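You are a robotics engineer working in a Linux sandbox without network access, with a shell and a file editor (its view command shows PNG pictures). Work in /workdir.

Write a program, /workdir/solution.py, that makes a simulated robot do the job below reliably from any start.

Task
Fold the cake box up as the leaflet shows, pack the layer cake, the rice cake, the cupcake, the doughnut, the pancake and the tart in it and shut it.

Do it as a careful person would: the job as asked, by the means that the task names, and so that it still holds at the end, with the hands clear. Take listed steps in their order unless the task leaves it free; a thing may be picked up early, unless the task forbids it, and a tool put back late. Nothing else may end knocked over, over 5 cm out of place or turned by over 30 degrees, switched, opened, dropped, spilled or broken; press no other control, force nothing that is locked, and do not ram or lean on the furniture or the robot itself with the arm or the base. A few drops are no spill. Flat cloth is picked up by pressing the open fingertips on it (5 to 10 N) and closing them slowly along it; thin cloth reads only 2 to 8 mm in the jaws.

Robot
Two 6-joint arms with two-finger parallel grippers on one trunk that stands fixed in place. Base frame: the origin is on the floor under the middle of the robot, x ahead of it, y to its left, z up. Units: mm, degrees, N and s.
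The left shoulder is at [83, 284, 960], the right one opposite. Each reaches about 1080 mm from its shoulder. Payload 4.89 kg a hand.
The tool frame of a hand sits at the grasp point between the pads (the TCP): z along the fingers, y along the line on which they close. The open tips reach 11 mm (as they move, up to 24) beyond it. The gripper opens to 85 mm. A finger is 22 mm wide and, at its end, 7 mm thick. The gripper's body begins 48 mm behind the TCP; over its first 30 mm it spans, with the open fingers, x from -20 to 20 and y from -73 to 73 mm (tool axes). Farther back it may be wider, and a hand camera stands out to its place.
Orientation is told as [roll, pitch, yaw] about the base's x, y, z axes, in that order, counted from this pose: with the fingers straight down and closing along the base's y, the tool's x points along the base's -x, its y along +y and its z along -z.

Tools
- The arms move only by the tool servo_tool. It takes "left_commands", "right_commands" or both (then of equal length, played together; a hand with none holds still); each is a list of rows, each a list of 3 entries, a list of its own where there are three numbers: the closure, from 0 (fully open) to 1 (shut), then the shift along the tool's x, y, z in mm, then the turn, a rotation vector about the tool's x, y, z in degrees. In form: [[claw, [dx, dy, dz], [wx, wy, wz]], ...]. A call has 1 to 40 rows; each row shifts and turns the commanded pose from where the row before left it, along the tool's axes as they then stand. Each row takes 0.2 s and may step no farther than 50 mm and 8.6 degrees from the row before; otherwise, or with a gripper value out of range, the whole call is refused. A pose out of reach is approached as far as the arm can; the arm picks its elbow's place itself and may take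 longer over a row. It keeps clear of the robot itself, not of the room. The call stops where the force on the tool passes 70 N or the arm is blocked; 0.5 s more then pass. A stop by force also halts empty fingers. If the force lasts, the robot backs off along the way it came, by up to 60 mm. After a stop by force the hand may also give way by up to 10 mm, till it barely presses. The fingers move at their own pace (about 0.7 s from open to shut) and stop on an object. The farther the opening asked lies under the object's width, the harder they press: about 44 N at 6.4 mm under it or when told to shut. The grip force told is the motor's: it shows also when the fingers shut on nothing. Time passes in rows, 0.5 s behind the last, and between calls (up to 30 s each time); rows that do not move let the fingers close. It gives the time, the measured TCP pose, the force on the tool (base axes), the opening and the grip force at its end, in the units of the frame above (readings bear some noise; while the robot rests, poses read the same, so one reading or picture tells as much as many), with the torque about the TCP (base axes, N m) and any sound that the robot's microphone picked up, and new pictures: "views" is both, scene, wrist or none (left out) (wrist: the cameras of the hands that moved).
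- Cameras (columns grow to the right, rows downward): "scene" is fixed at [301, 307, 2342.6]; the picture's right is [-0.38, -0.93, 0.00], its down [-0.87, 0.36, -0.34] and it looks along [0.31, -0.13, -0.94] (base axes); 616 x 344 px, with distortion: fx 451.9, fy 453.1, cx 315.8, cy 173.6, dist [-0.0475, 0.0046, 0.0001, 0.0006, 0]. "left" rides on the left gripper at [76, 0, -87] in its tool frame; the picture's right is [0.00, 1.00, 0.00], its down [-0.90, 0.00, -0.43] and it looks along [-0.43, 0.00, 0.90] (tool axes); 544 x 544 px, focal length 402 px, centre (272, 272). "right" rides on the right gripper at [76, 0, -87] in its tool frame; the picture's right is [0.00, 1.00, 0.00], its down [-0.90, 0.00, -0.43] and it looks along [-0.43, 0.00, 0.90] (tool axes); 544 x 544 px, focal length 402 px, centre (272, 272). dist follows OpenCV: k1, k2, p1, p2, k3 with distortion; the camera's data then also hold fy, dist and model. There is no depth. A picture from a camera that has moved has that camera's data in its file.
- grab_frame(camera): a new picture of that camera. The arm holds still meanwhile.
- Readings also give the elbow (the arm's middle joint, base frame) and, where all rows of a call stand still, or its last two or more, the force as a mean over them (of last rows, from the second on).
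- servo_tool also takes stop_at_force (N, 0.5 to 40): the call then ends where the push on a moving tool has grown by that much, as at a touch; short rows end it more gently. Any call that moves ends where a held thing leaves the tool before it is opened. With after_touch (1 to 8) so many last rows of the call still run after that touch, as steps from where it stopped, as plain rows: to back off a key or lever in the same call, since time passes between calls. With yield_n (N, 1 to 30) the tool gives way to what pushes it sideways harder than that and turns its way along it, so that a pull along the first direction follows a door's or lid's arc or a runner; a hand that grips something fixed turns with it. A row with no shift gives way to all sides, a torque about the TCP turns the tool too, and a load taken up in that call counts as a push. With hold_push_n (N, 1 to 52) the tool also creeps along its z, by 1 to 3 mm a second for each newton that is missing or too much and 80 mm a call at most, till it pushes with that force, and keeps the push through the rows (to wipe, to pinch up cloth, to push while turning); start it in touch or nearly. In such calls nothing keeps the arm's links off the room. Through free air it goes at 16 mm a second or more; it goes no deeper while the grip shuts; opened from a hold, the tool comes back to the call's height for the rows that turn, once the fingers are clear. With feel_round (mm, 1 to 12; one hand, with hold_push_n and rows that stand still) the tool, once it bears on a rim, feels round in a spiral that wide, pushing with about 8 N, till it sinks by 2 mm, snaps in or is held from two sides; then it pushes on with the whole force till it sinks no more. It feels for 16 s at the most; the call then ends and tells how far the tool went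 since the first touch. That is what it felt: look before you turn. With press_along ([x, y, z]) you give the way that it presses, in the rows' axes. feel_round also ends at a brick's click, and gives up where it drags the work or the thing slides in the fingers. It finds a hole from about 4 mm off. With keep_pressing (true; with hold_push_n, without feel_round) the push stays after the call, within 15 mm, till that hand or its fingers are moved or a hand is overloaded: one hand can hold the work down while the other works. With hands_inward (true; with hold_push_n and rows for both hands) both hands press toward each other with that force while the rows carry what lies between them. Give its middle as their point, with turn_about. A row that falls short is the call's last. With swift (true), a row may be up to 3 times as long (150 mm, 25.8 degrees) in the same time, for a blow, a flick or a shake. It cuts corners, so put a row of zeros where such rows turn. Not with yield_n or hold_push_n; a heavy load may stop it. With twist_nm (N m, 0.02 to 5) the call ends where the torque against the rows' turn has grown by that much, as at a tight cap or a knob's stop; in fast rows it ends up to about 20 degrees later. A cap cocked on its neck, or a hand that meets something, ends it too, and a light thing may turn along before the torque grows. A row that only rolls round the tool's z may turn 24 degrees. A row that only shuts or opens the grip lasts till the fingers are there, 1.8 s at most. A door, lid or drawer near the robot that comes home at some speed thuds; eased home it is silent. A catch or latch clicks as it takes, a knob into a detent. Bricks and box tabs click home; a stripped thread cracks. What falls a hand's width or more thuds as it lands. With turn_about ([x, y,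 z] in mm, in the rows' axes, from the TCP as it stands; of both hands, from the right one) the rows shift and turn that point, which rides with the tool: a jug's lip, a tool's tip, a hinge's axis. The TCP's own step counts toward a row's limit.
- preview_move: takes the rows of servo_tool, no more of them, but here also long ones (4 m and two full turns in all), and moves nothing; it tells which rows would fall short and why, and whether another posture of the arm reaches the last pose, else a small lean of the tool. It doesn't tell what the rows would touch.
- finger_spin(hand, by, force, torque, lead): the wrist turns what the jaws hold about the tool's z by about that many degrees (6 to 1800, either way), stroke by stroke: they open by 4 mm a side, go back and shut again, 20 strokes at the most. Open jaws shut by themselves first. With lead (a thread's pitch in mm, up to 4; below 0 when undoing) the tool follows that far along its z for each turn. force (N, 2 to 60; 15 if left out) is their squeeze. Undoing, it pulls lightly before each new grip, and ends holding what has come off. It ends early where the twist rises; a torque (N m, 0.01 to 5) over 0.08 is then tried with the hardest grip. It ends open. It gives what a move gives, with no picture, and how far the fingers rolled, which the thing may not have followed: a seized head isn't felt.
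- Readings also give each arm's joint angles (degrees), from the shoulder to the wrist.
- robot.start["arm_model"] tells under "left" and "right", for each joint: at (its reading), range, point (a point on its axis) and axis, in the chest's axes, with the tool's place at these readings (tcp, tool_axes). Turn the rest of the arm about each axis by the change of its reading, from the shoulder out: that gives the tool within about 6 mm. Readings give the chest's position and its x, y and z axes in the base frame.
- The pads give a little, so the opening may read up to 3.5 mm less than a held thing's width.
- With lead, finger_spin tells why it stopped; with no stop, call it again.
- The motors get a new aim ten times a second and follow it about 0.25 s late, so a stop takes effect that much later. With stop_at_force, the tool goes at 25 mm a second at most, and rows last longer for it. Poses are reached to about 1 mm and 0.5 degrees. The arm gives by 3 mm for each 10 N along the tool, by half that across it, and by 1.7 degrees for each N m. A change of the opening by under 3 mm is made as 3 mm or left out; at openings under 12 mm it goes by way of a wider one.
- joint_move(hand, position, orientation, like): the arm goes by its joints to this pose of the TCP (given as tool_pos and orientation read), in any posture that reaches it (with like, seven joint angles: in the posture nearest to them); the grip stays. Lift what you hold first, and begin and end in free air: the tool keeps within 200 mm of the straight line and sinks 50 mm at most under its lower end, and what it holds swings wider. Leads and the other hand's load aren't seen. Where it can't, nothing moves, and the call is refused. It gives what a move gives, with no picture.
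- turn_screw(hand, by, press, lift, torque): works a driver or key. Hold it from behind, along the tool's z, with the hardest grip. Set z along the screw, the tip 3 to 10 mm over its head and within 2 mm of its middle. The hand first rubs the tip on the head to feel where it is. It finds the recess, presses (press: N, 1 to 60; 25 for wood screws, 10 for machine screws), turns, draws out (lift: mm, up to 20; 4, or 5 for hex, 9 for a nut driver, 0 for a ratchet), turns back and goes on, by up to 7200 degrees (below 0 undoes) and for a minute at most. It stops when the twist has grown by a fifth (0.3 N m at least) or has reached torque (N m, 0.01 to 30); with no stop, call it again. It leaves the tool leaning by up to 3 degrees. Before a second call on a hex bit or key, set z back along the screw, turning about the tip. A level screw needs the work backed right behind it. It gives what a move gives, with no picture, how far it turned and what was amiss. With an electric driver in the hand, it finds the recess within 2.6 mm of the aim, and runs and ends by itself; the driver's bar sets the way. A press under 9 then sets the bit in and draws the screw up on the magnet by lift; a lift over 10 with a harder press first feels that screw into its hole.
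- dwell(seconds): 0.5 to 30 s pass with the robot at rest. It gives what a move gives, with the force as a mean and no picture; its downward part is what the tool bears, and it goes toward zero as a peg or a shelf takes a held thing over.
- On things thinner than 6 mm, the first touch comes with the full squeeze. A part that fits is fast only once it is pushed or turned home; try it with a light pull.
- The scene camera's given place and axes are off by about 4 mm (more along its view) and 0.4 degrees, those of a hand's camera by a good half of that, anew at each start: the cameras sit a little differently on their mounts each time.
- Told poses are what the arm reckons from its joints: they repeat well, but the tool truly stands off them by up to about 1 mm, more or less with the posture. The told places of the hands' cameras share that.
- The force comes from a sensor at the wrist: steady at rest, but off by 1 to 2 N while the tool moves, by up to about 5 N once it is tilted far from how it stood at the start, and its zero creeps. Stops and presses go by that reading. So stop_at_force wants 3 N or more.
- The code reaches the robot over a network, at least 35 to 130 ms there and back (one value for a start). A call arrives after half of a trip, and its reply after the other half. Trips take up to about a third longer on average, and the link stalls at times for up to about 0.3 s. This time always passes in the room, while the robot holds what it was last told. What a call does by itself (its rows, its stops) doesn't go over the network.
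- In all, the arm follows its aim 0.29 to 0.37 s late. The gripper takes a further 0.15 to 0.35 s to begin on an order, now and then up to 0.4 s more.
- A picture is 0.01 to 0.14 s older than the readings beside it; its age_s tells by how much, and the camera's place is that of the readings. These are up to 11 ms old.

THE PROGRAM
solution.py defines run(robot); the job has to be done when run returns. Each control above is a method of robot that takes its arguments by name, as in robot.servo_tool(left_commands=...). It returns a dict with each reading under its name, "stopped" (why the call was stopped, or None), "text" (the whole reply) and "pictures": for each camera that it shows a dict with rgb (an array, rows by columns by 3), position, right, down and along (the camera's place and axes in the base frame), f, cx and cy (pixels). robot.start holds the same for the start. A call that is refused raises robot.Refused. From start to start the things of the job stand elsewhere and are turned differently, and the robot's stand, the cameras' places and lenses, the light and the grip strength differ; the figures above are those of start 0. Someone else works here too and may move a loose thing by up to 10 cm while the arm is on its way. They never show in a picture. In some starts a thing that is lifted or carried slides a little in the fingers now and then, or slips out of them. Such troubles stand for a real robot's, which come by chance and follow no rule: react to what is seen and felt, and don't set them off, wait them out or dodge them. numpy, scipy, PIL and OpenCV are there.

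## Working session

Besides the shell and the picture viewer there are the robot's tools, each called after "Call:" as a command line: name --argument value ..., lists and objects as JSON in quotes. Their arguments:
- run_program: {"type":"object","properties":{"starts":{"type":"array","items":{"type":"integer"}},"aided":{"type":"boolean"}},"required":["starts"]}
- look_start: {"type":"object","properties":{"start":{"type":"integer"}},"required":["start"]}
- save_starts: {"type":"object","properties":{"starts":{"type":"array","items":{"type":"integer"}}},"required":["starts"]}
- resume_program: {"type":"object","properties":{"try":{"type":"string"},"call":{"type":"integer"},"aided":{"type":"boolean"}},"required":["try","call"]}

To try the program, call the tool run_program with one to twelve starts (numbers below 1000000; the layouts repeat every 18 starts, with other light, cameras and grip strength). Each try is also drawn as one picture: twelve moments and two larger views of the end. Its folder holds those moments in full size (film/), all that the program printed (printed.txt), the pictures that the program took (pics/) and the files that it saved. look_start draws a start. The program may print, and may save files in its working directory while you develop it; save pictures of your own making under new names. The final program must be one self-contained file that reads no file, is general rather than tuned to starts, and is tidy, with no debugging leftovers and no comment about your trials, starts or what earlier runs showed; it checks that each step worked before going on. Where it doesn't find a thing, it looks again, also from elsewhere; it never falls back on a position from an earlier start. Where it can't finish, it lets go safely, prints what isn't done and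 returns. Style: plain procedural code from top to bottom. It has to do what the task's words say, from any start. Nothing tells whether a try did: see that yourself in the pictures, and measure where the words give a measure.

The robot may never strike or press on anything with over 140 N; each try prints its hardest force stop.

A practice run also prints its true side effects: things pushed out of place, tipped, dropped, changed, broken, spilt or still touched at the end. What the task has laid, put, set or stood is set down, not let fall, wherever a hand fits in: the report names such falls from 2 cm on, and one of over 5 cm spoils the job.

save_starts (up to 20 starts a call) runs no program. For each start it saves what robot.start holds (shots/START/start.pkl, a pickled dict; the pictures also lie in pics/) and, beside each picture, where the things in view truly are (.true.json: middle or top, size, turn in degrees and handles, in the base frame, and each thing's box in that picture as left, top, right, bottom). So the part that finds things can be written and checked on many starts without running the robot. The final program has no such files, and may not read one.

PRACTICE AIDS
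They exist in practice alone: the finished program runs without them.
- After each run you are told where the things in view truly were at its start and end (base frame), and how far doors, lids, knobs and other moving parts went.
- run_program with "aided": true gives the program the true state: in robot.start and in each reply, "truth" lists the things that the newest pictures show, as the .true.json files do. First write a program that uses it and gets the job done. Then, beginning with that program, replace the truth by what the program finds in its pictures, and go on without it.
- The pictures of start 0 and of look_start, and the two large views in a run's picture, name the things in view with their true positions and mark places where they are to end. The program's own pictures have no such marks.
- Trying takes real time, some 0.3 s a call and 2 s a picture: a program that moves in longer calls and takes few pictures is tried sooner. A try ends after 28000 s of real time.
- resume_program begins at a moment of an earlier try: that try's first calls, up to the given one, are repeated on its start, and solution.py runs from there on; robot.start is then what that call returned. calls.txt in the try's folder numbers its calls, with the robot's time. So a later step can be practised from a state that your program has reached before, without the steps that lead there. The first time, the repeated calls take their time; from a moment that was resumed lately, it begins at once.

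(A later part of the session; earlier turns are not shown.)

```bash
cd /workdir; cat dev/p4_pack.py dev/p5_run.py dev/debug.py dev/res.py dev/mk.sh dev/lg.sh
```

```text
# ---------------------------------------------------------------- packing

def find_cake(name, views):
    """Where the cake is.  If the views do not show it, they are replaced by views from other places."""
    for station in ((380, 660), (520, 720), (240, 720), (450, 560), (140, 620), None):
        spot = spot_cake(views, name, np.arange(state['edge'], 1120, 2), np.arange(-750, 750, 2.0))
        if spot is not None:
            return spot
        if station:
            views[:] = survey(*station)
    raise Stuck('the %s was not found' % name)


def plan_rows(spots):
    """Each cake's hand and its x in that hand's row.  The widest goes in the middle.  A cake that can
    only be reached with a slanting hand goes to the far side, where the hand clears the near wall."""
    halfway, plan = np.median([spot[1] for spot in spots.values()]), {}
    for hand in 'FL':
        row = sorted(spots, key=lambda name: END[hand] * (spots[name][1] - halfway) < 0)[:3]
        middle = max(row, key=lambda name: CAKES[name][1])
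        row.remove(middle)
        near, far = sorted(row, key=lambda name: not in_reach(hand, at(HOVER * Z, leaning(hand, 0, 0, 10), 0, spots[name] * [1, 1, 0])))
        plan[near], plan[far] = (hand, CAKES[near][0] / 2 - 75), (hand, 75 - CAKES[far][0] / 2)
        plan[middle] = (hand, (CAKES[near][0] - CAKES[far][0]) / 2)
    return plan


def plan_grasp(hand, name, spot, x):
    """The most upright grasp in reach: its frame on the table, its axes, the width in the jaws and the place in the box."""
    length, width = CAKES[name][:2]
    if length == width and in_tray(spot):
        ways = [(state['box'][2], width)]
    elif length == width:
        ways = [(np.degrees(np.arctan2(spot[1] - END[hand] * 420, spot[0] - 60)), width)]
    else:
        ways = [(spot[2], width), (spot[2] + 90, length)][:2 if length < 48 else 1]
    for ahead in (0, 10, 20, 30, 40):
        for yaw, across in ways:
            frame, axes = np.array([spot[0], spot[1], (yaw + 90) % 180 - 90]), leaning(hand, 0, 0, ahead)
            place = np.array([x, across / 2 - 48 if hand == 'F' else (60 if abs(x) < 20 else 52) - across / 2, 0])
            if in_reach(hand, at(CARRY * Z, axes, 0, frame)) and in_reach(hand, at(place + CARRY * Z, axes, 0)):
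                return frame, axes, across, place
    raise Stuck('the %s is out of reach' % name)


def in_tray(spot):
    return (np.abs(in_box([spot[0], spot[1], 0])[:2]) < [96, 81]).all()


def hover(hand, frame, axes, opening):
    """The waypoint for a look at what lies under the frame's origin."""
    return first_in_reach(hand, [at(HOVER * Z, turn(turn(Z, -frame[2]) @ Y, -ahead) @ axes, opening, frame) for ahead in (0, 5, 10, 15)])


def close_in(hand, name, spot, x):
    """Brings the open fingers right over the cake, and follows it if it has been moved.  Gives where it is, or None."""
    seen_near = lambda spot: spot_cake([look(hand)], name, spot[0] + np.arange(-130, 131), spot[1] + np.arange(-130, 131),
                                       foot=3 if in_tray(spot) else 10)
    apart = lambda one, another: np.inf if another is None else np.linalg.norm(one[:2] - another[:2])
    for attempt in range(4):
        frame, axes, across, _ = plan_grasp(hand, name, spot, x)
        go(hand, hover(hand, frame, axes, across + 16))
        aimed, spot = spot, seen_near(spot)
        if spot is None:
            return None
        if apart(aimed, spot) < 25:
            frame, axes, across, _ = plan_grasp(hand, name, spot, x)
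            go(hand, *[at(z * Z, axes, across + 16, frame) for z in (120, 62, 62)], step=25)
            if (attempt and apart(aimed, spot) < 4) or apart(spot, seen_near(spot)) < 7:
                return spot
            go(hand, here(hand, 50 * Z))


def pick(hand, name, spot, x):
    """Lifts the cake in a grip too light to dent it.  Gives the fingertips' places for it in the box and where it was, or None."""
    frame, axes, across, place = plan_grasp(hand, name, spot, x)
    above = lambda z, opening=across + 16: at(z * Z, axes, opening, frame)
    touch(hand, above(-3), push=3)
    low = tip_of(hand)[2]
    foot = 3 if in_tray(spot) else low + lowest(axes)[2]
    height = max(foot + CAKES[name][3], low + 2)
    if foot > 15 or height > foot + CAKES[name][2] - 8:
        return None
    for squash in (SQUASH, SQUASH + 1, SQUASH + 2):
        go(hand, *[above(height, across + 3)] * 5)
        go(hand, *[above(height, across - squash)] * 8)
        wait(1.5)
        if holding(hand, 0.35):
            break
    go(hand, above(CARRY, asked[hand]), step=12)
    if holding(hand):
        return (place + (3 + height - foot) * Z, axes, state['box']), (height * Z, axes, frame)


def way_to_row(hand, x):
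    """A low way into the box: straight over the front wall, or round the lid's far side and over the side wall."""
    corners = [(x, -130)] if hand == 'F' else [(128, 330), (128, 230), (128, 70)]
    return [first_in_reach(hand, [at(np.array([*corner, CARRY + 2 * ahead]), leaning(hand, 0, 0, ahead), asked[hand]) for ahead in (0, 10, 20, 30)])
            for corner in corners if END[hand] * (tip_of(hand)[1] - corner[1]) > 0]


def set_down(hand, way, tip, axes, frame):
    """Carries the cake along the way and lowers it onto a place.  False if it slipped out or met something."""
    over = lambda z: at(np.array([*tip[:2], z]), axes, asked[hand], frame)
    if move({hand: way + [over(CARRY)]}) and holding(hand) and not touch(hand, over(tip[2] + 14), step=5, push=4):
        held = holding(hand)
        touch(hand, over(tip[2] - 0.5), step=1.5, push=3)
        return held
    return False


def carry(hand, name, spot, x):
    """Takes the cake to its place, or back if that is blocked.  True if it was set down in the box."""
    places, stands = pick(hand, name, spot, x), False
    if places:
        state['carrying'], way = hand, way_to_row(hand, x)
        stands = set_down(hand, way, *places[0])
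        if not stands and holding(hand):
            back = [here(hand, (CARRY - tip_of(hand)[2]) * Z)] + way[::-1]
            if not set_down(hand, back, *places[1]) and holding(hand):
                raise Stuck('there is no room to set the %s down' % name)
        state['carrying'] = None
        go(hand, *[here(hand, opening=asked[hand] + 8)] * 6)
    go(hand, here(hand, 45 * Z), step=12)
    return stands


def pack_cake(name, spot, hand, x):
    """A cake that slipped from the fingers is taken up again, wherever it came to lie."""
    for attempt in range(8):
        move({other(hand): [viewpoint(other(hand), -330 * END[hand], 390)]})
        seen = close_in(hand, name, spot, x)
        stands = seen is not None and carry(hand, name, seen, x)
        place = plan_grasp(hand, name, spot if seen is None else seen, x)[3]
        move({hand: [here(hand, (HOVER - tip_of(hand)[2]) * Z, 60)] * 2})
        views = [look(hand), *locate('tray').values()]
        goal = placed(place, state['box'])
        spot = spot_cake(views, name, goal[0] + np.arange(-50, 51), goal[1] + np.arange(-50, 51), foot=3)
        spot = find_cake(name, views) if spot is None else spot
        if stands and np.abs(spot[:2] - goal[:2]).max() < 9 + 3 * attempt:
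            break
    if not in_tray(spot):
        raise Stuck('the %s would not go into the box' % name)
    state['packed'].append(in_box([spot[0], spot[1], state['table']]))


def pack_cakes():
    views = []
    spots = {name: find_cake(name, views) for name in CAKES}
    plan = plan_rows(spots)
    locate('tray')
    for name, spot in spots.items():
        pack_cake(name, spot, *plan[name])


# ---------------------------------------------------------------- shutting

def on_lid(angle, distance, flap=0, down=0):
    """A point on the outer face of the lid, tipped forward on the upright back wall, or that far down its flap."""
    way = lambda a: np.array([0, cos(a), sin(a)])
    return (np.array([0, 81.5, 1.5]) + 48.2 * way(91) + distance * way(91 + angle)
            + down * way(91 + angle + flap) + 1.5 * way(1 + angle + flap))


def over_back_edge(angle, distance=48, z=32, spare=0):
    """The waypoint that has one finger on the lid and the other behind the back wall."""
    top, rear = on_lid(angle, distance), np.array([0, 83.0, z])
    lean = np.degrees(np.arctan2(top[2] - rear[2], rear[1] - top[1]))
    return at((top + rear) / 2 + spare * np.array([0, 0.75, 0.75]), leaning('L', lean), np.linalg.norm(rear - top) + spare)


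def tip_lid_over():
    """One hand braces the front wall while the other brings the lid over, till its flap hangs before that wall."""
    brace = lambda y, z: at(np.array([0, y, z]), leaning('F', 45), 0)
    back = lambda angle, distance: finger('L', behind_lid(angle, distance), 45, -7)
    go('F', brace(-140, 110), brace(-120, 20), brace(-90, 20))
    go('L', back(45, 350), back(15, 290), back(18, 176))
    go('L', *[back(a, np.interp(a, [50, 85], [176, 110])) for a in range(25, 91, 5)])
    go('L', *[finger('L', on_lid(a, 55), np.interp(a, [10, 70], [45, 20]), -7) for a in range(5, 61, 5)], step=5)
    go('L', over_back_edge(58, 50, 34, 4), over_back_edge(58, 50, 34), step=2)
    go('L', over_back_edge(62, 48, 34), over_back_edge(68), step=3)
    go('F', brace(-140, 20))


def tuck_flap():
    """Bends the flap in behind the front wall while the lid comes down, and presses the lid home."""
    def push(angle, flap, down, higher):
        point = on_lid(angle, 153, flap, down)
        return at(np.array([0, point[1] - 11, max(point[2] + higher, 58)]), leaning('F', 0, 90), 0)

    go('F', at(np.array([0, -150, 75]), leaning('F', 0, 90), 0))
    go('F', *[push(68, flap, 38, np.interp(flap, [75, 100], [-8, 2])) for flap in (48, 75, 90, 100, 106, 106)], step=3)
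    for angle in (72, 76, 80):
        move({'L': [over_back_edge(angle + 2, 48, 30)], 'F': [push(angle, 100, 28, 0)]}, step=3)
    move({'L': [over_back_edge(angle, 48, 30) for angle in (86, 90, 93, 93)], 'F': [here('F', -1.5 * Y)]}, step=3)
    go('F', here('F', -15 * Y), step=5)
    press = lambda y, z: at(np.array([0, y, z]), leaning('F', 15, 90), 0)
    go('F', press(-100, 100), press(-58, 90))
    touch('F', press(-58, 49), push=15)
    let_go('L')
    wait(2)
    go('F', here('F', 11 * Z), step=3)
    let_go('F')


def lid_is_shut():
    """Measures the lid's height from the shift of its print between two pictures."""
    move({'L': [viewpoint('L', 330, 390)]})
    views = []
    for y in (-100, 40):
        move({'F': [viewpoint('F', y, 340)] * 2})
        views.append(look('F'))

    def match(z):
        points = placed(grid(np.arange(-70, 70.0), np.arange(-65, 0.0), z), state['box'])
        return np.corrcoef([colours_at(view, points)[0][..., 1].ravel() for view in views])[0, 1]

    height = max(range(10, 130), key=match)
    state['lid'] = (height, match(height))
    return 42 <= height <= 54 and match(height) > 0.7


def shut_lid():
    for attempt in range(3):
        locate('tray')
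        tip_lid_over()
        tuck_flap()
        wait(5)
        if lid_is_shut():
            return
    raise Stuck('the lid would not stay shut')


# ---------------------------------------------------------------- the job

def withdraw():
    """Sets down what is carried, opens the fingers and backs both hands off."""
    state['pinned'] = None
    for hand in 'FL':
        if state['carrying'] == hand:
            touch(hand, here(hand, (state['table'] + 25 - aim[hand][0][2]) * Z), step=4)
            state['carrying'] = None
        opening = min(gap[hand] + 12 * (gap[hand] > 3), OPEN)
        move({hand: [here(hand, opening=opening)] * 5 + [here(hand, -100 * aim[hand][1][:, 2], opening)]}, step=15)


def bring_blank_to_edge():
    find_blank()
    calibrate()
    feel_table_edge()
    slide_blank(map_boards())


def run(robot):
    state['robot'] = robot
    take_stock(robot.start)
    steps = [('bringing the flat box to hand', bring_blank_to_edge), ('folding the sides and ears', fold_sides_and_ears),
             ('locking the front wall', lock_front), ('raising the lid', raise_lid),
             ('folding the wings and flap', crease_wings_and_flap), ('pushing the box onto the table', push_onto_table),
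             ('packing the cakes', pack_cakes), ('shutting the box', shut_lid)]
    for number, (_, step) in enumerate(steps):
        try:
            step()
        except (Stuck, robot.Refused) as trouble:
            print('Stopped: %s. Not done: %s.' % (trouble, ', '.join(name for name, _ in steps[number:])))
            return withdraw()
    print('The box is folded, packed and shut.')


# ======== development aids ========
import pickle, traceback
np.set_printoptions(precision=1, suppress=True, linewidth=200)
TR = {}
LOG = open('log.txt', 'w')
FULL = open('trace.txt', 'w')
_note = note
def note(reply):
    for t in reply.get('truth') or []:
        TR[t['name'].replace('cake box ', '')] = t
    state['last'] = reply
    for l in reply['text'].split('\n'):
        if not l.startswith(('stopped in row', 'left_', 'right_', 'clock', 'chest', 'left joints', 'right joints', 'taken', 'stops so far')) or (l.startswith('stopped') and 'as was asked' not in l and 'left the tool' not in l):
            print('   !', l[:200], file=FULL)
    _note(reply)
    if state['box'] is not None and 'clock' in reply and asked:
        who = [f.name for f in traceback.extract_stack()[-7:-1] if f.name not in ('g', 'move', 'go', 'run', 'resumed')][-2:]
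        print(state['calls'], reply['clock'], '/'.join(w[:10] for w in who), true_box(), *['%s%s%s g%.1f/%.1f' % (h, tip_of(h), force_on(h), gap[h], squeeze[h]) for h in 'FL'], angles(), file=LOG, flush=True)
    return reply

def true_box():
    b = TR.get('cake box')
    return np.array([b['centre'][0], b['centre'][1] * state['side'], (state['side'] * b['yaw'] + 90) % 180 - 90], float) if b else np.zeros(3)

def angles():
    sh = lambda n: ''.join(w[0] for w in n.split()[2:])
    return ' '.join('%s=%.0f' % (sh(t['name']), t['now']) for t in sorted(state['last'].get('truth') or [], key=lambda t: t['name']) if 'now' in t and abs(t['now']) > 1.5)

QUIET = set()
def traced(name, text=None, grab=None):
    f = globals()[name]
    def g(*a, **k):
        r = f(*a, **k)
        if grab and TR:
            note(state['robot'].grab_frame(camera=grab))
        print('%s #%d' % (name[:9], state['calls']), text(r, *a, **k) if text else '', file=FULL, flush=True)
        return r
    globals()[name] = g

def staged(name):
    f = globals()[name]
    def g(*a, **k):
        r = f(*a, **k)
        print('STATE after', name, 'call', state['calls'], 't', state['last'].get('clock'), repr(dict(side=state['side'], edge=round(float(state['edge'] or 0), 1), box=np.round(state['box'], 1).tolist(), mount={k: np.round(v, 2).tolist() for k, v in mount.items()}, table={k: np.round(v).tolist() for k, v in table_colour.items()})), file=open('states.txt', 'a'))
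        return r
    globals()[name] = g

VIEWS = []
_look = look
def look(hand):
    v = _look(hand)
    VIEWS.append(dict({k: x for k, x in v.items() if k not in ('rgb', 'clear')}, rgb=state['last']['pictures'][arm(hand)]['rgb'], gap=gap[hand], side=state['side'], truth=dict(TR), box=state['box'], mount=dict(mount), table=dict(table_colour), by=[f.name for f in traceback.extract_stack()[-7:-1] if f.name != 'g']))
    return v

_fit = fit_box
def fit_box(*a, **k):
    r = _fit(*a, **k)
    state['share'] = r[1]
    state['fit'] = r[0]
    return r

class Counted:
    def __init__(self, robot): self.robot = robot; state['calls'] = 0
    def __getattr__(self, name):
        f = getattr(self.robot, name)
        if not callable(f) or name == 'Refused': return f
        def g(**k):
            state['calls'] += 1
            return f(**k)
        return g

traced('calibrate', lambda r: '%s %.2f L%s R%s' % (state['box'] - true_box(), state['share'], mount['left'], mount['right']))
traced('feel_table_edge', lambda r: '%.1f' % state['edge'])
traced('locate', lambda r, stage: '%s %s err%s %.2f %s' % (stage, state['box'], state['box'] - true_box(), state['share'], angles() if stage != 'tray' or not state.get('tray') else '', ) + str(state.update(tray=stage == 'tray') or ''))
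traced('hold', lambda r, h, *a: '%s shift%s %.2f' % (h, state['fit'] - state['box'], state['share']))
traced('pry_up', lambda r, h, hinge, *a: 'miss%s low%.1f' % (r[0] - hinge, r[1]))
traced('bore', lambda r, *a: '%.1f %s' % (r, angles()))
traced('press_tabs_home', lambda r: angles())
traced('pinch_front', lambda r: '%.1f %s %s' % (gap['F'], force_on('F'), angles()))
def cake_err(r, name):
    t = TR.get(name)
    if r is None or not t: return str(r)
    return '%s err%s yaw%.0f' % (r, r[:2] - np.array(t['centre'][:2]) * [1, state['side']], (r[2] - state['side'] * t['yaw'] + 90) % 180 - 90)
_spot = spot_cake
def spot_cake(views, name, xs, ys, **k):
    r = _spot(views, name, xs, ys, **k)
    if len(xs) <= 261 and xs[1] - xs[0] < 1.5: print('  seen', name[:5], cake_err(r, name), '%.2f' % state['score'], file=FULL)
    state['spot'] = r
    return r
traced('pick', lambda r, hand, name, *a: '%s %s %s gap%.1f sq%.1f' % (name, hand, r and (r[0][0], r[1][0][2].round(1)), gap[hand], squeeze[hand]))
traced('pack_cake', lambda r, name, *a: '%s true%s' % (name, name in TR and (in_box(np.array(TR[name]['centre']) * [1, state['side'], 1]) - [*state['packed'][-1][:2], 0], TR[name]['tilt'], TR[name]['yaw'])))
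traced('holding', lambda r, hand, *a: '%s sq%.1f gap%.1f' % (r, squeeze[hand], gap[hand]))
_like = likeness
def likeness(view, points, kind):
    r = _like(view, points, kind)
    if kind == 'card': print('card', r.mean(), file=FULL)
    return r
traced('set_down', lambda r, hand, *a: '%s %s' % (r, tip_of(hand)))
traced('lid_is_shut', lambda r: '%s %s %s' % (r, state['lid'], angles()))
traced('tip_lid_over', lambda r: angles())
traced('tuck_flap', lambda r: angles())
traced('withdraw', lambda r: angles())
for name in ('slide_blank', 'fold_sides_and_ears', 'lock_front', 'crease_wings_and_flap', 'raise_lid', 'push_onto_table', 'pack_cakes'):
    if name in globals(): staged(name)

def restore(robot, d, calls=0):
    state['calls'] = calls
    state.update(robot=robot, side=d['side'], edge=d['edge'], box=np.array(d['box']))
    mount.update({k: np.array(v) for k, v in d['mount'].items()})
    table_colour.update({k: np.array(v, np.float32) for k, v in d['table'].items()})
    take_stock(robot.dwell(seconds=0.5))

_run = run
def run(robot):
    try:
        (resumed if 'resumed' in globals() else _run)(Counted(robot))
    except Stuck as e:
        print('STUCK', e, [f.name for f in traceback.extract_tb(e.__traceback__) if f.name != 'g'][2:], angles(), tip_of('F'), tip_of('L'))
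    finally:
        pickle.dump(VIEWS, open('views.pkl', 'wb'))

def resumed(robot):
    state['robot'] = robot
    take_stock(robot.start)
    bring_blank_to_edge(); fold_sides_and_ears(); lock_front(); raise_lid(); crease_wings_and_flap(); push_onto_table()
    locate('tray'); tip_lid_over(); tuck_flap(); wait(3); print(lid_is_shut())
#!/bin/bash
# mk.sh [extra files...] : builds solution.py from the parts
cd /workdir; cat dev/p[0-9]_*.py "$@" > solution.py; (cd /tmp; python3 -c "exec(open(\"/workdir/solution.py\").read())") && wc -l solution.py
#!/bin/bash
# lg.sh run from to
cut -c1-220 /workdir/runs/$1*/log.txt | sed 's/  */ /g; s/\[ /[/g; s/\. / /g; s/\.\]/]/g' | awk -v a=$2 -v b=$3 '$1>=a && $1<=b'
```

```bash
cd /workdir; ls runs | tail -8; for d in runs/055*; do echo $d; ls $d; tail -32 $d/trace.txt | cut -c1-200; done
```

```text
054_start22
054_start23
054_start27
054_start6
054_start8
055_start11
055_start14
055_start2
runs/055_start11
calls.txt
film
film.png
log.txt
pics
printed.txt
solution.py
states.txt
trace.txt
views.pkl
bore #73 10.9 lbe=-21 ls=89 rbe=-20 rfe=-20 rs=89
bore #78 0.7 lbe=-21 ls=89 rbe=-20 rfe=86 rs=84
bore #83 1.1 lbe=-21 lfe=89 ls=82 rbe=-20 rs=84
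locate #88 walled [642.9 -44.5  -0.5] err[-0.1 -0.5  0.5] 0.89 lbe=-21 lfe=89 ls=82 rfe=86
hold #92 F shift[0.5 0.6 0. ] 0.91
bore #97 1.1 lfe=89 ls=82 rbe=88 rfe=86 rs=82
bore #102 1.0 lbe=88 lfe=89 ls=83 rfe=86 rs=82
locate #107 walled [644.5 -49.6  -0.5] err[-0.5 -0.6  0.5] 0.89 lbe=88 lfe=89 ls=83 rfe=86
hold #111 L shift[ 1.6 -0.   0.2] 0.93
bore #125 5.3 fw=40 lbe=88 ls=90 rbe=88 rs=90 wt=53
pinch_fro #129 9.2 [ 0.2  1.5 -0.5] fw=90 iw=110 lbe=88 lfe=90 ls=90 rbe=88 wt=70
   ! heard: click, click
press_tab #138 fw=89 iw=84 lbe=88 lfe=90 ls=90 rfe=90 rs=90 wt=95
locate #142 locked [647.6 -50.4  -1.5] err[-0.4 -0.4  0.5] 0.93 fw=89 iw=84 lbe=88 lfe=90 ls=90 rfe=90 wt=95
hold #146 F shift[1.2 0.3 0.1] 0.92
bore #151 0.7 fw=89 iw=84 lfe=90 ls=90 rbe=96 rfe=90 rs=90 wt=95
bore #156 0.9 fw=89 iw=84 lbe=95 lfe=90 ls=90 rfe=90 rs=90 wt=95
card 0.0
locate #170 tray [666.6 -67.8 -20. ] err[-0.4  1.2  0. ] 0.01 fw=89 iw=84 lfe=90 ls=90 l=15 wt=95
hold #174 F shift[2.9 1.6 0.3] 0.96
pry_up #179 miss[-5.1  0.   0. ] low0.1
bore #183 4.5 bw=28 lbe=94 llw=98 ls=90 l=10 rbe=95
pry_up #188 miss[-1.2  0.   0. ] low0.4
bore #192 4.3 bw=28 lbe=94 llw=98 ls=90 l=10 rbe=95 rlw=100
pry_up #197 miss[ 0.  -0.3  0. ] low0.4
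bore #201 4.3 bw=28 lbe=94 llw=98 l=10 lf=48 rbe=95 rlw=100
locate #207 tray [666.  -71.1 -19.8] err[-1.  -0.1  0.2] 0.83 
locate #213 tray [709.3 -75.7  -5.5] err[-0.7  0.3  0.5] 0.93 
locate #216 tray [709.2 -75.7  -5.5] err[-0.8  0.3  0.5] 0.88 
tip_lid_o #223 bw=91 fw=89 iw=84 lbe=94 lfe=90 l=64 rbe=95 wt=95
tuck_flap #236 bw=88 fw=89 iw=84 lbe=89 l=95 lf=85 rbe=89 wt=95
lid_is_sh #242 True (47, np.float64(0.9468248331170352)) bw=88 lbe=89 llw=98 ls=90 l=95 rbe=89 rlw=100 wt=95
runs/055_start14
calls.txt
film
film.png
log.txt
pics
printed.txt
solution.py
states.txt
trace.txt
views.pkl
locate #31 flat [645.3 -61.2   0.4] err[ 1.3 -0.2  0.4] 0.98 
locate #34 flat [645.5 -61.2   0.4] err[ 1.5 -0.2  0.4] 0.97 
hold #38 L shift[ 0.4 -1.5 -0.1] 0.93
pry_up #43 miss[-0.2  0.   0. ] low-8.4
bore #47 11.5 rbe=-14 rfe=-14 rs=87
pry_up #52 miss[2.8 0.  0. ] low0.6
bore #56 11.3 lbe=-13 lfe=-13 ls=87 rbe=-14 rs=87
bore #61 1.1 lbe=-13 lfe=86 ls=81 rbe=-14 rs=87
bore #66 1.1 lbe=-13 ls=81 rbe=-14 rfe=88 rs=81
locate #71 walled [648.  -53.5   0.1] err[ 1.  -0.5  0.1] 0.94 lfe=86 rbe=-14 rfe=88 rs=81
hold #75 F shift[ 0.2  0.7 -0. ] 0.99
bore #80 1.3 lbe=88 lfe=86 ls=80 rfe=88 rs=81
bore #85 0.7 lfe=86 ls=80 rbe=86 rfe=88 rs=81
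locate #90 walled [648.4 -59.9   0. ] err[1.4 0.1 0. ] 0.95 lfe=86 ls=80 rfe=88 rs=81
hold #94 L shift[ 0.5 -0.7 -0.1] 0.88
bore #108 5.6 fw=41 lbe=88 ls=88 rbe=86 rs=88 wt=54
pinch_fro #116 10.2 [  0.1   2.1 -13.3] bw=2 fw=90 iw=109 lbe=88 rbe=86 rfe=90 rs=90 wt=69
   ! heard: click, click
press_tab #126 fw=89 iw=85 lfe=90 ls=90 rbe=86 rfe=90 rs=90 wt=94
locate #130 locked [651.4 -61.5  -0.5] err[ 1.4 -0.5  0.5] 0.99 fw=89 iw=85 lfe=90 rbe=86 rfe=90 rs=90 wt=94
hold #134 F shift[-0.1  1.  -0. ] 1.00
bore #139 1.1 fw=89 iw=85 lbe=97 lfe=90 ls=90 rfe=90 rs=90 wt=94
bore #144 1.4 fw=89 iw=85 lfe=90 ls=90 rbe=95 rfe=90 rs=90 wt=94
card 0.0
locate #158 tray [652.9 -69.1  -3.7] err[-0.1 -0.1  0.3] 0.87 fw=89 iw=85 rfe=90 wt=94
hold #162 F shift[ 1.9  1.7 -0. ] 0.95
pry_up #167 miss[-0.4  0.   0. ] low-8.0
bore #171 3.4 bw=36 lbe=96 rbe=94 rlw=99 rs=90
pry_up #176 miss[1. 0. 0.] low0.4
bore #180 4.9 bw=36 lbe=96 llw=100 rbe=94 rlw=99 rs=90
pry_up #185 miss[ 0.  -1.2  0. ] low0.5
bore #189 3.7 bw=36 lbe=96 llw=100 lf=49 rbe=94 rlw=99 rs=90
runs/055_start2
calls.txt
film
film.png
log.txt
pics
printed.txt
solution.py
states.txt
trace.txt
views.pkl
bore #56 10.5 lbe=-13 lfe=-13 ls=87 rbe=-15 rs=88
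bore #61 1.1 lbe=-13 lfe=86 ls=82 rbe=-15 rs=88
bore #66 1.6 lbe=-13 ls=82 rbe=-15 rfe=89 rs=81
locate #71 walled [ 695.  -106.    -0.3] err[ 0.  -0.  -0.3] 0.88 lfe=86 rbe=-15 rfe=89 rs=81
hold #75 F shift[0.8 0.9 0.2] 0.94
bore #80 1.4 lbe=87 lfe=86 ls=80 rfe=89 rs=81
bore #85 0.9 lfe=86 ls=80 rbe=87 rfe=89 rs=82
locate #90 walled [ 695.  -113.    -0.4] err[-0.  -1.  -0.4] 0.90 lfe=86 ls=80 rfe=89 rs=82
hold #94 L shift[-0.2 -0.7 -0. ] 0.81
bore #108 4.5 fw=43 lbe=87 ls=87 rbe=87 rs=88 wt=52
pinch_fro #115 12.1 [-0.2 -5.  -8.5] fw=90 iw=105 lbe=87 rbe=87 rfe=90 rs=90 wt=70
   ! heard: click, click
press_tab #125 fw=89 iw=85 lfe=90 ls=90 rbe=87 rfe=90 rs=90 wt=94
locate #129 locked [ 698.2 -116.2   -0.9] err[ 0.2 -0.2  0.1] 0.95 fw=89 iw=85 lfe=90 rbe=87 rfe=90 rs=90 wt=94
hold #133 F shift[0.4 0.9 0. ] 0.92
bore #138 1.0 fw=89 iw=85 lbe=95 lfe=90 ls=90 rfe=90 rs=90 wt=94
bore #143 1.0 fw=89 iw=85 lfe=90 ls=90 rbe=96 rfe=90 rs=90 wt=94
card 0.0
locate #157 tray [ 700.5 -122.5   -4.4] err[-0.5 -0.5 -0.4] 0.91 fw=89 iw=85 rfe=90 wt=94
hold #161 F shift[1.7 1.1 0. ] 0.86
pry_up #166 miss[-0.7  0.   0. ] low-7.7
bore #170 4.7 bw=35 lbe=94 rbe=95 rlw=99 rs=90
pry_up #175 miss[1.6 0.  0. ] low0.2
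bore #179 4.3 bw=35 lbe=94 llw=100 rbe=95 rlw=99 rs=90
pry_up #184 miss[ 0.  -0.4  0. ] low0.4
bore #188 3.8 bw=35 lbe=94 llw=100 lf=48 rbe=95 rlw=99 rs=90
locate #194 tray [702.7 -95.7  -4.8] err[-0.3 14.3  0.2] 0.52 
locate #200 tray [ 754.3 -115.9    7.2] err[-0.7  0.1  0.2] 0.92 
locate #203 tray [ 754.3 -116.     7.1] err[-0.7 -0.   0.1] 0.93 
tip_lid_o #210 bw=91 fw=89 iw=85 lbe=94 l=64 rbe=95 rfe=90 wt=94
tuck_flap #223 bw=88 fw=89 iw=85 lbe=90 l=95 lf=85 rbe=90 wt=94
lid_is_sh #229 True (49, np.float64(0.9013296044795799)) bw=88 lbe=90 llw=100 l=95 rbe=90 rlw=99 rs=90 wt=94
```

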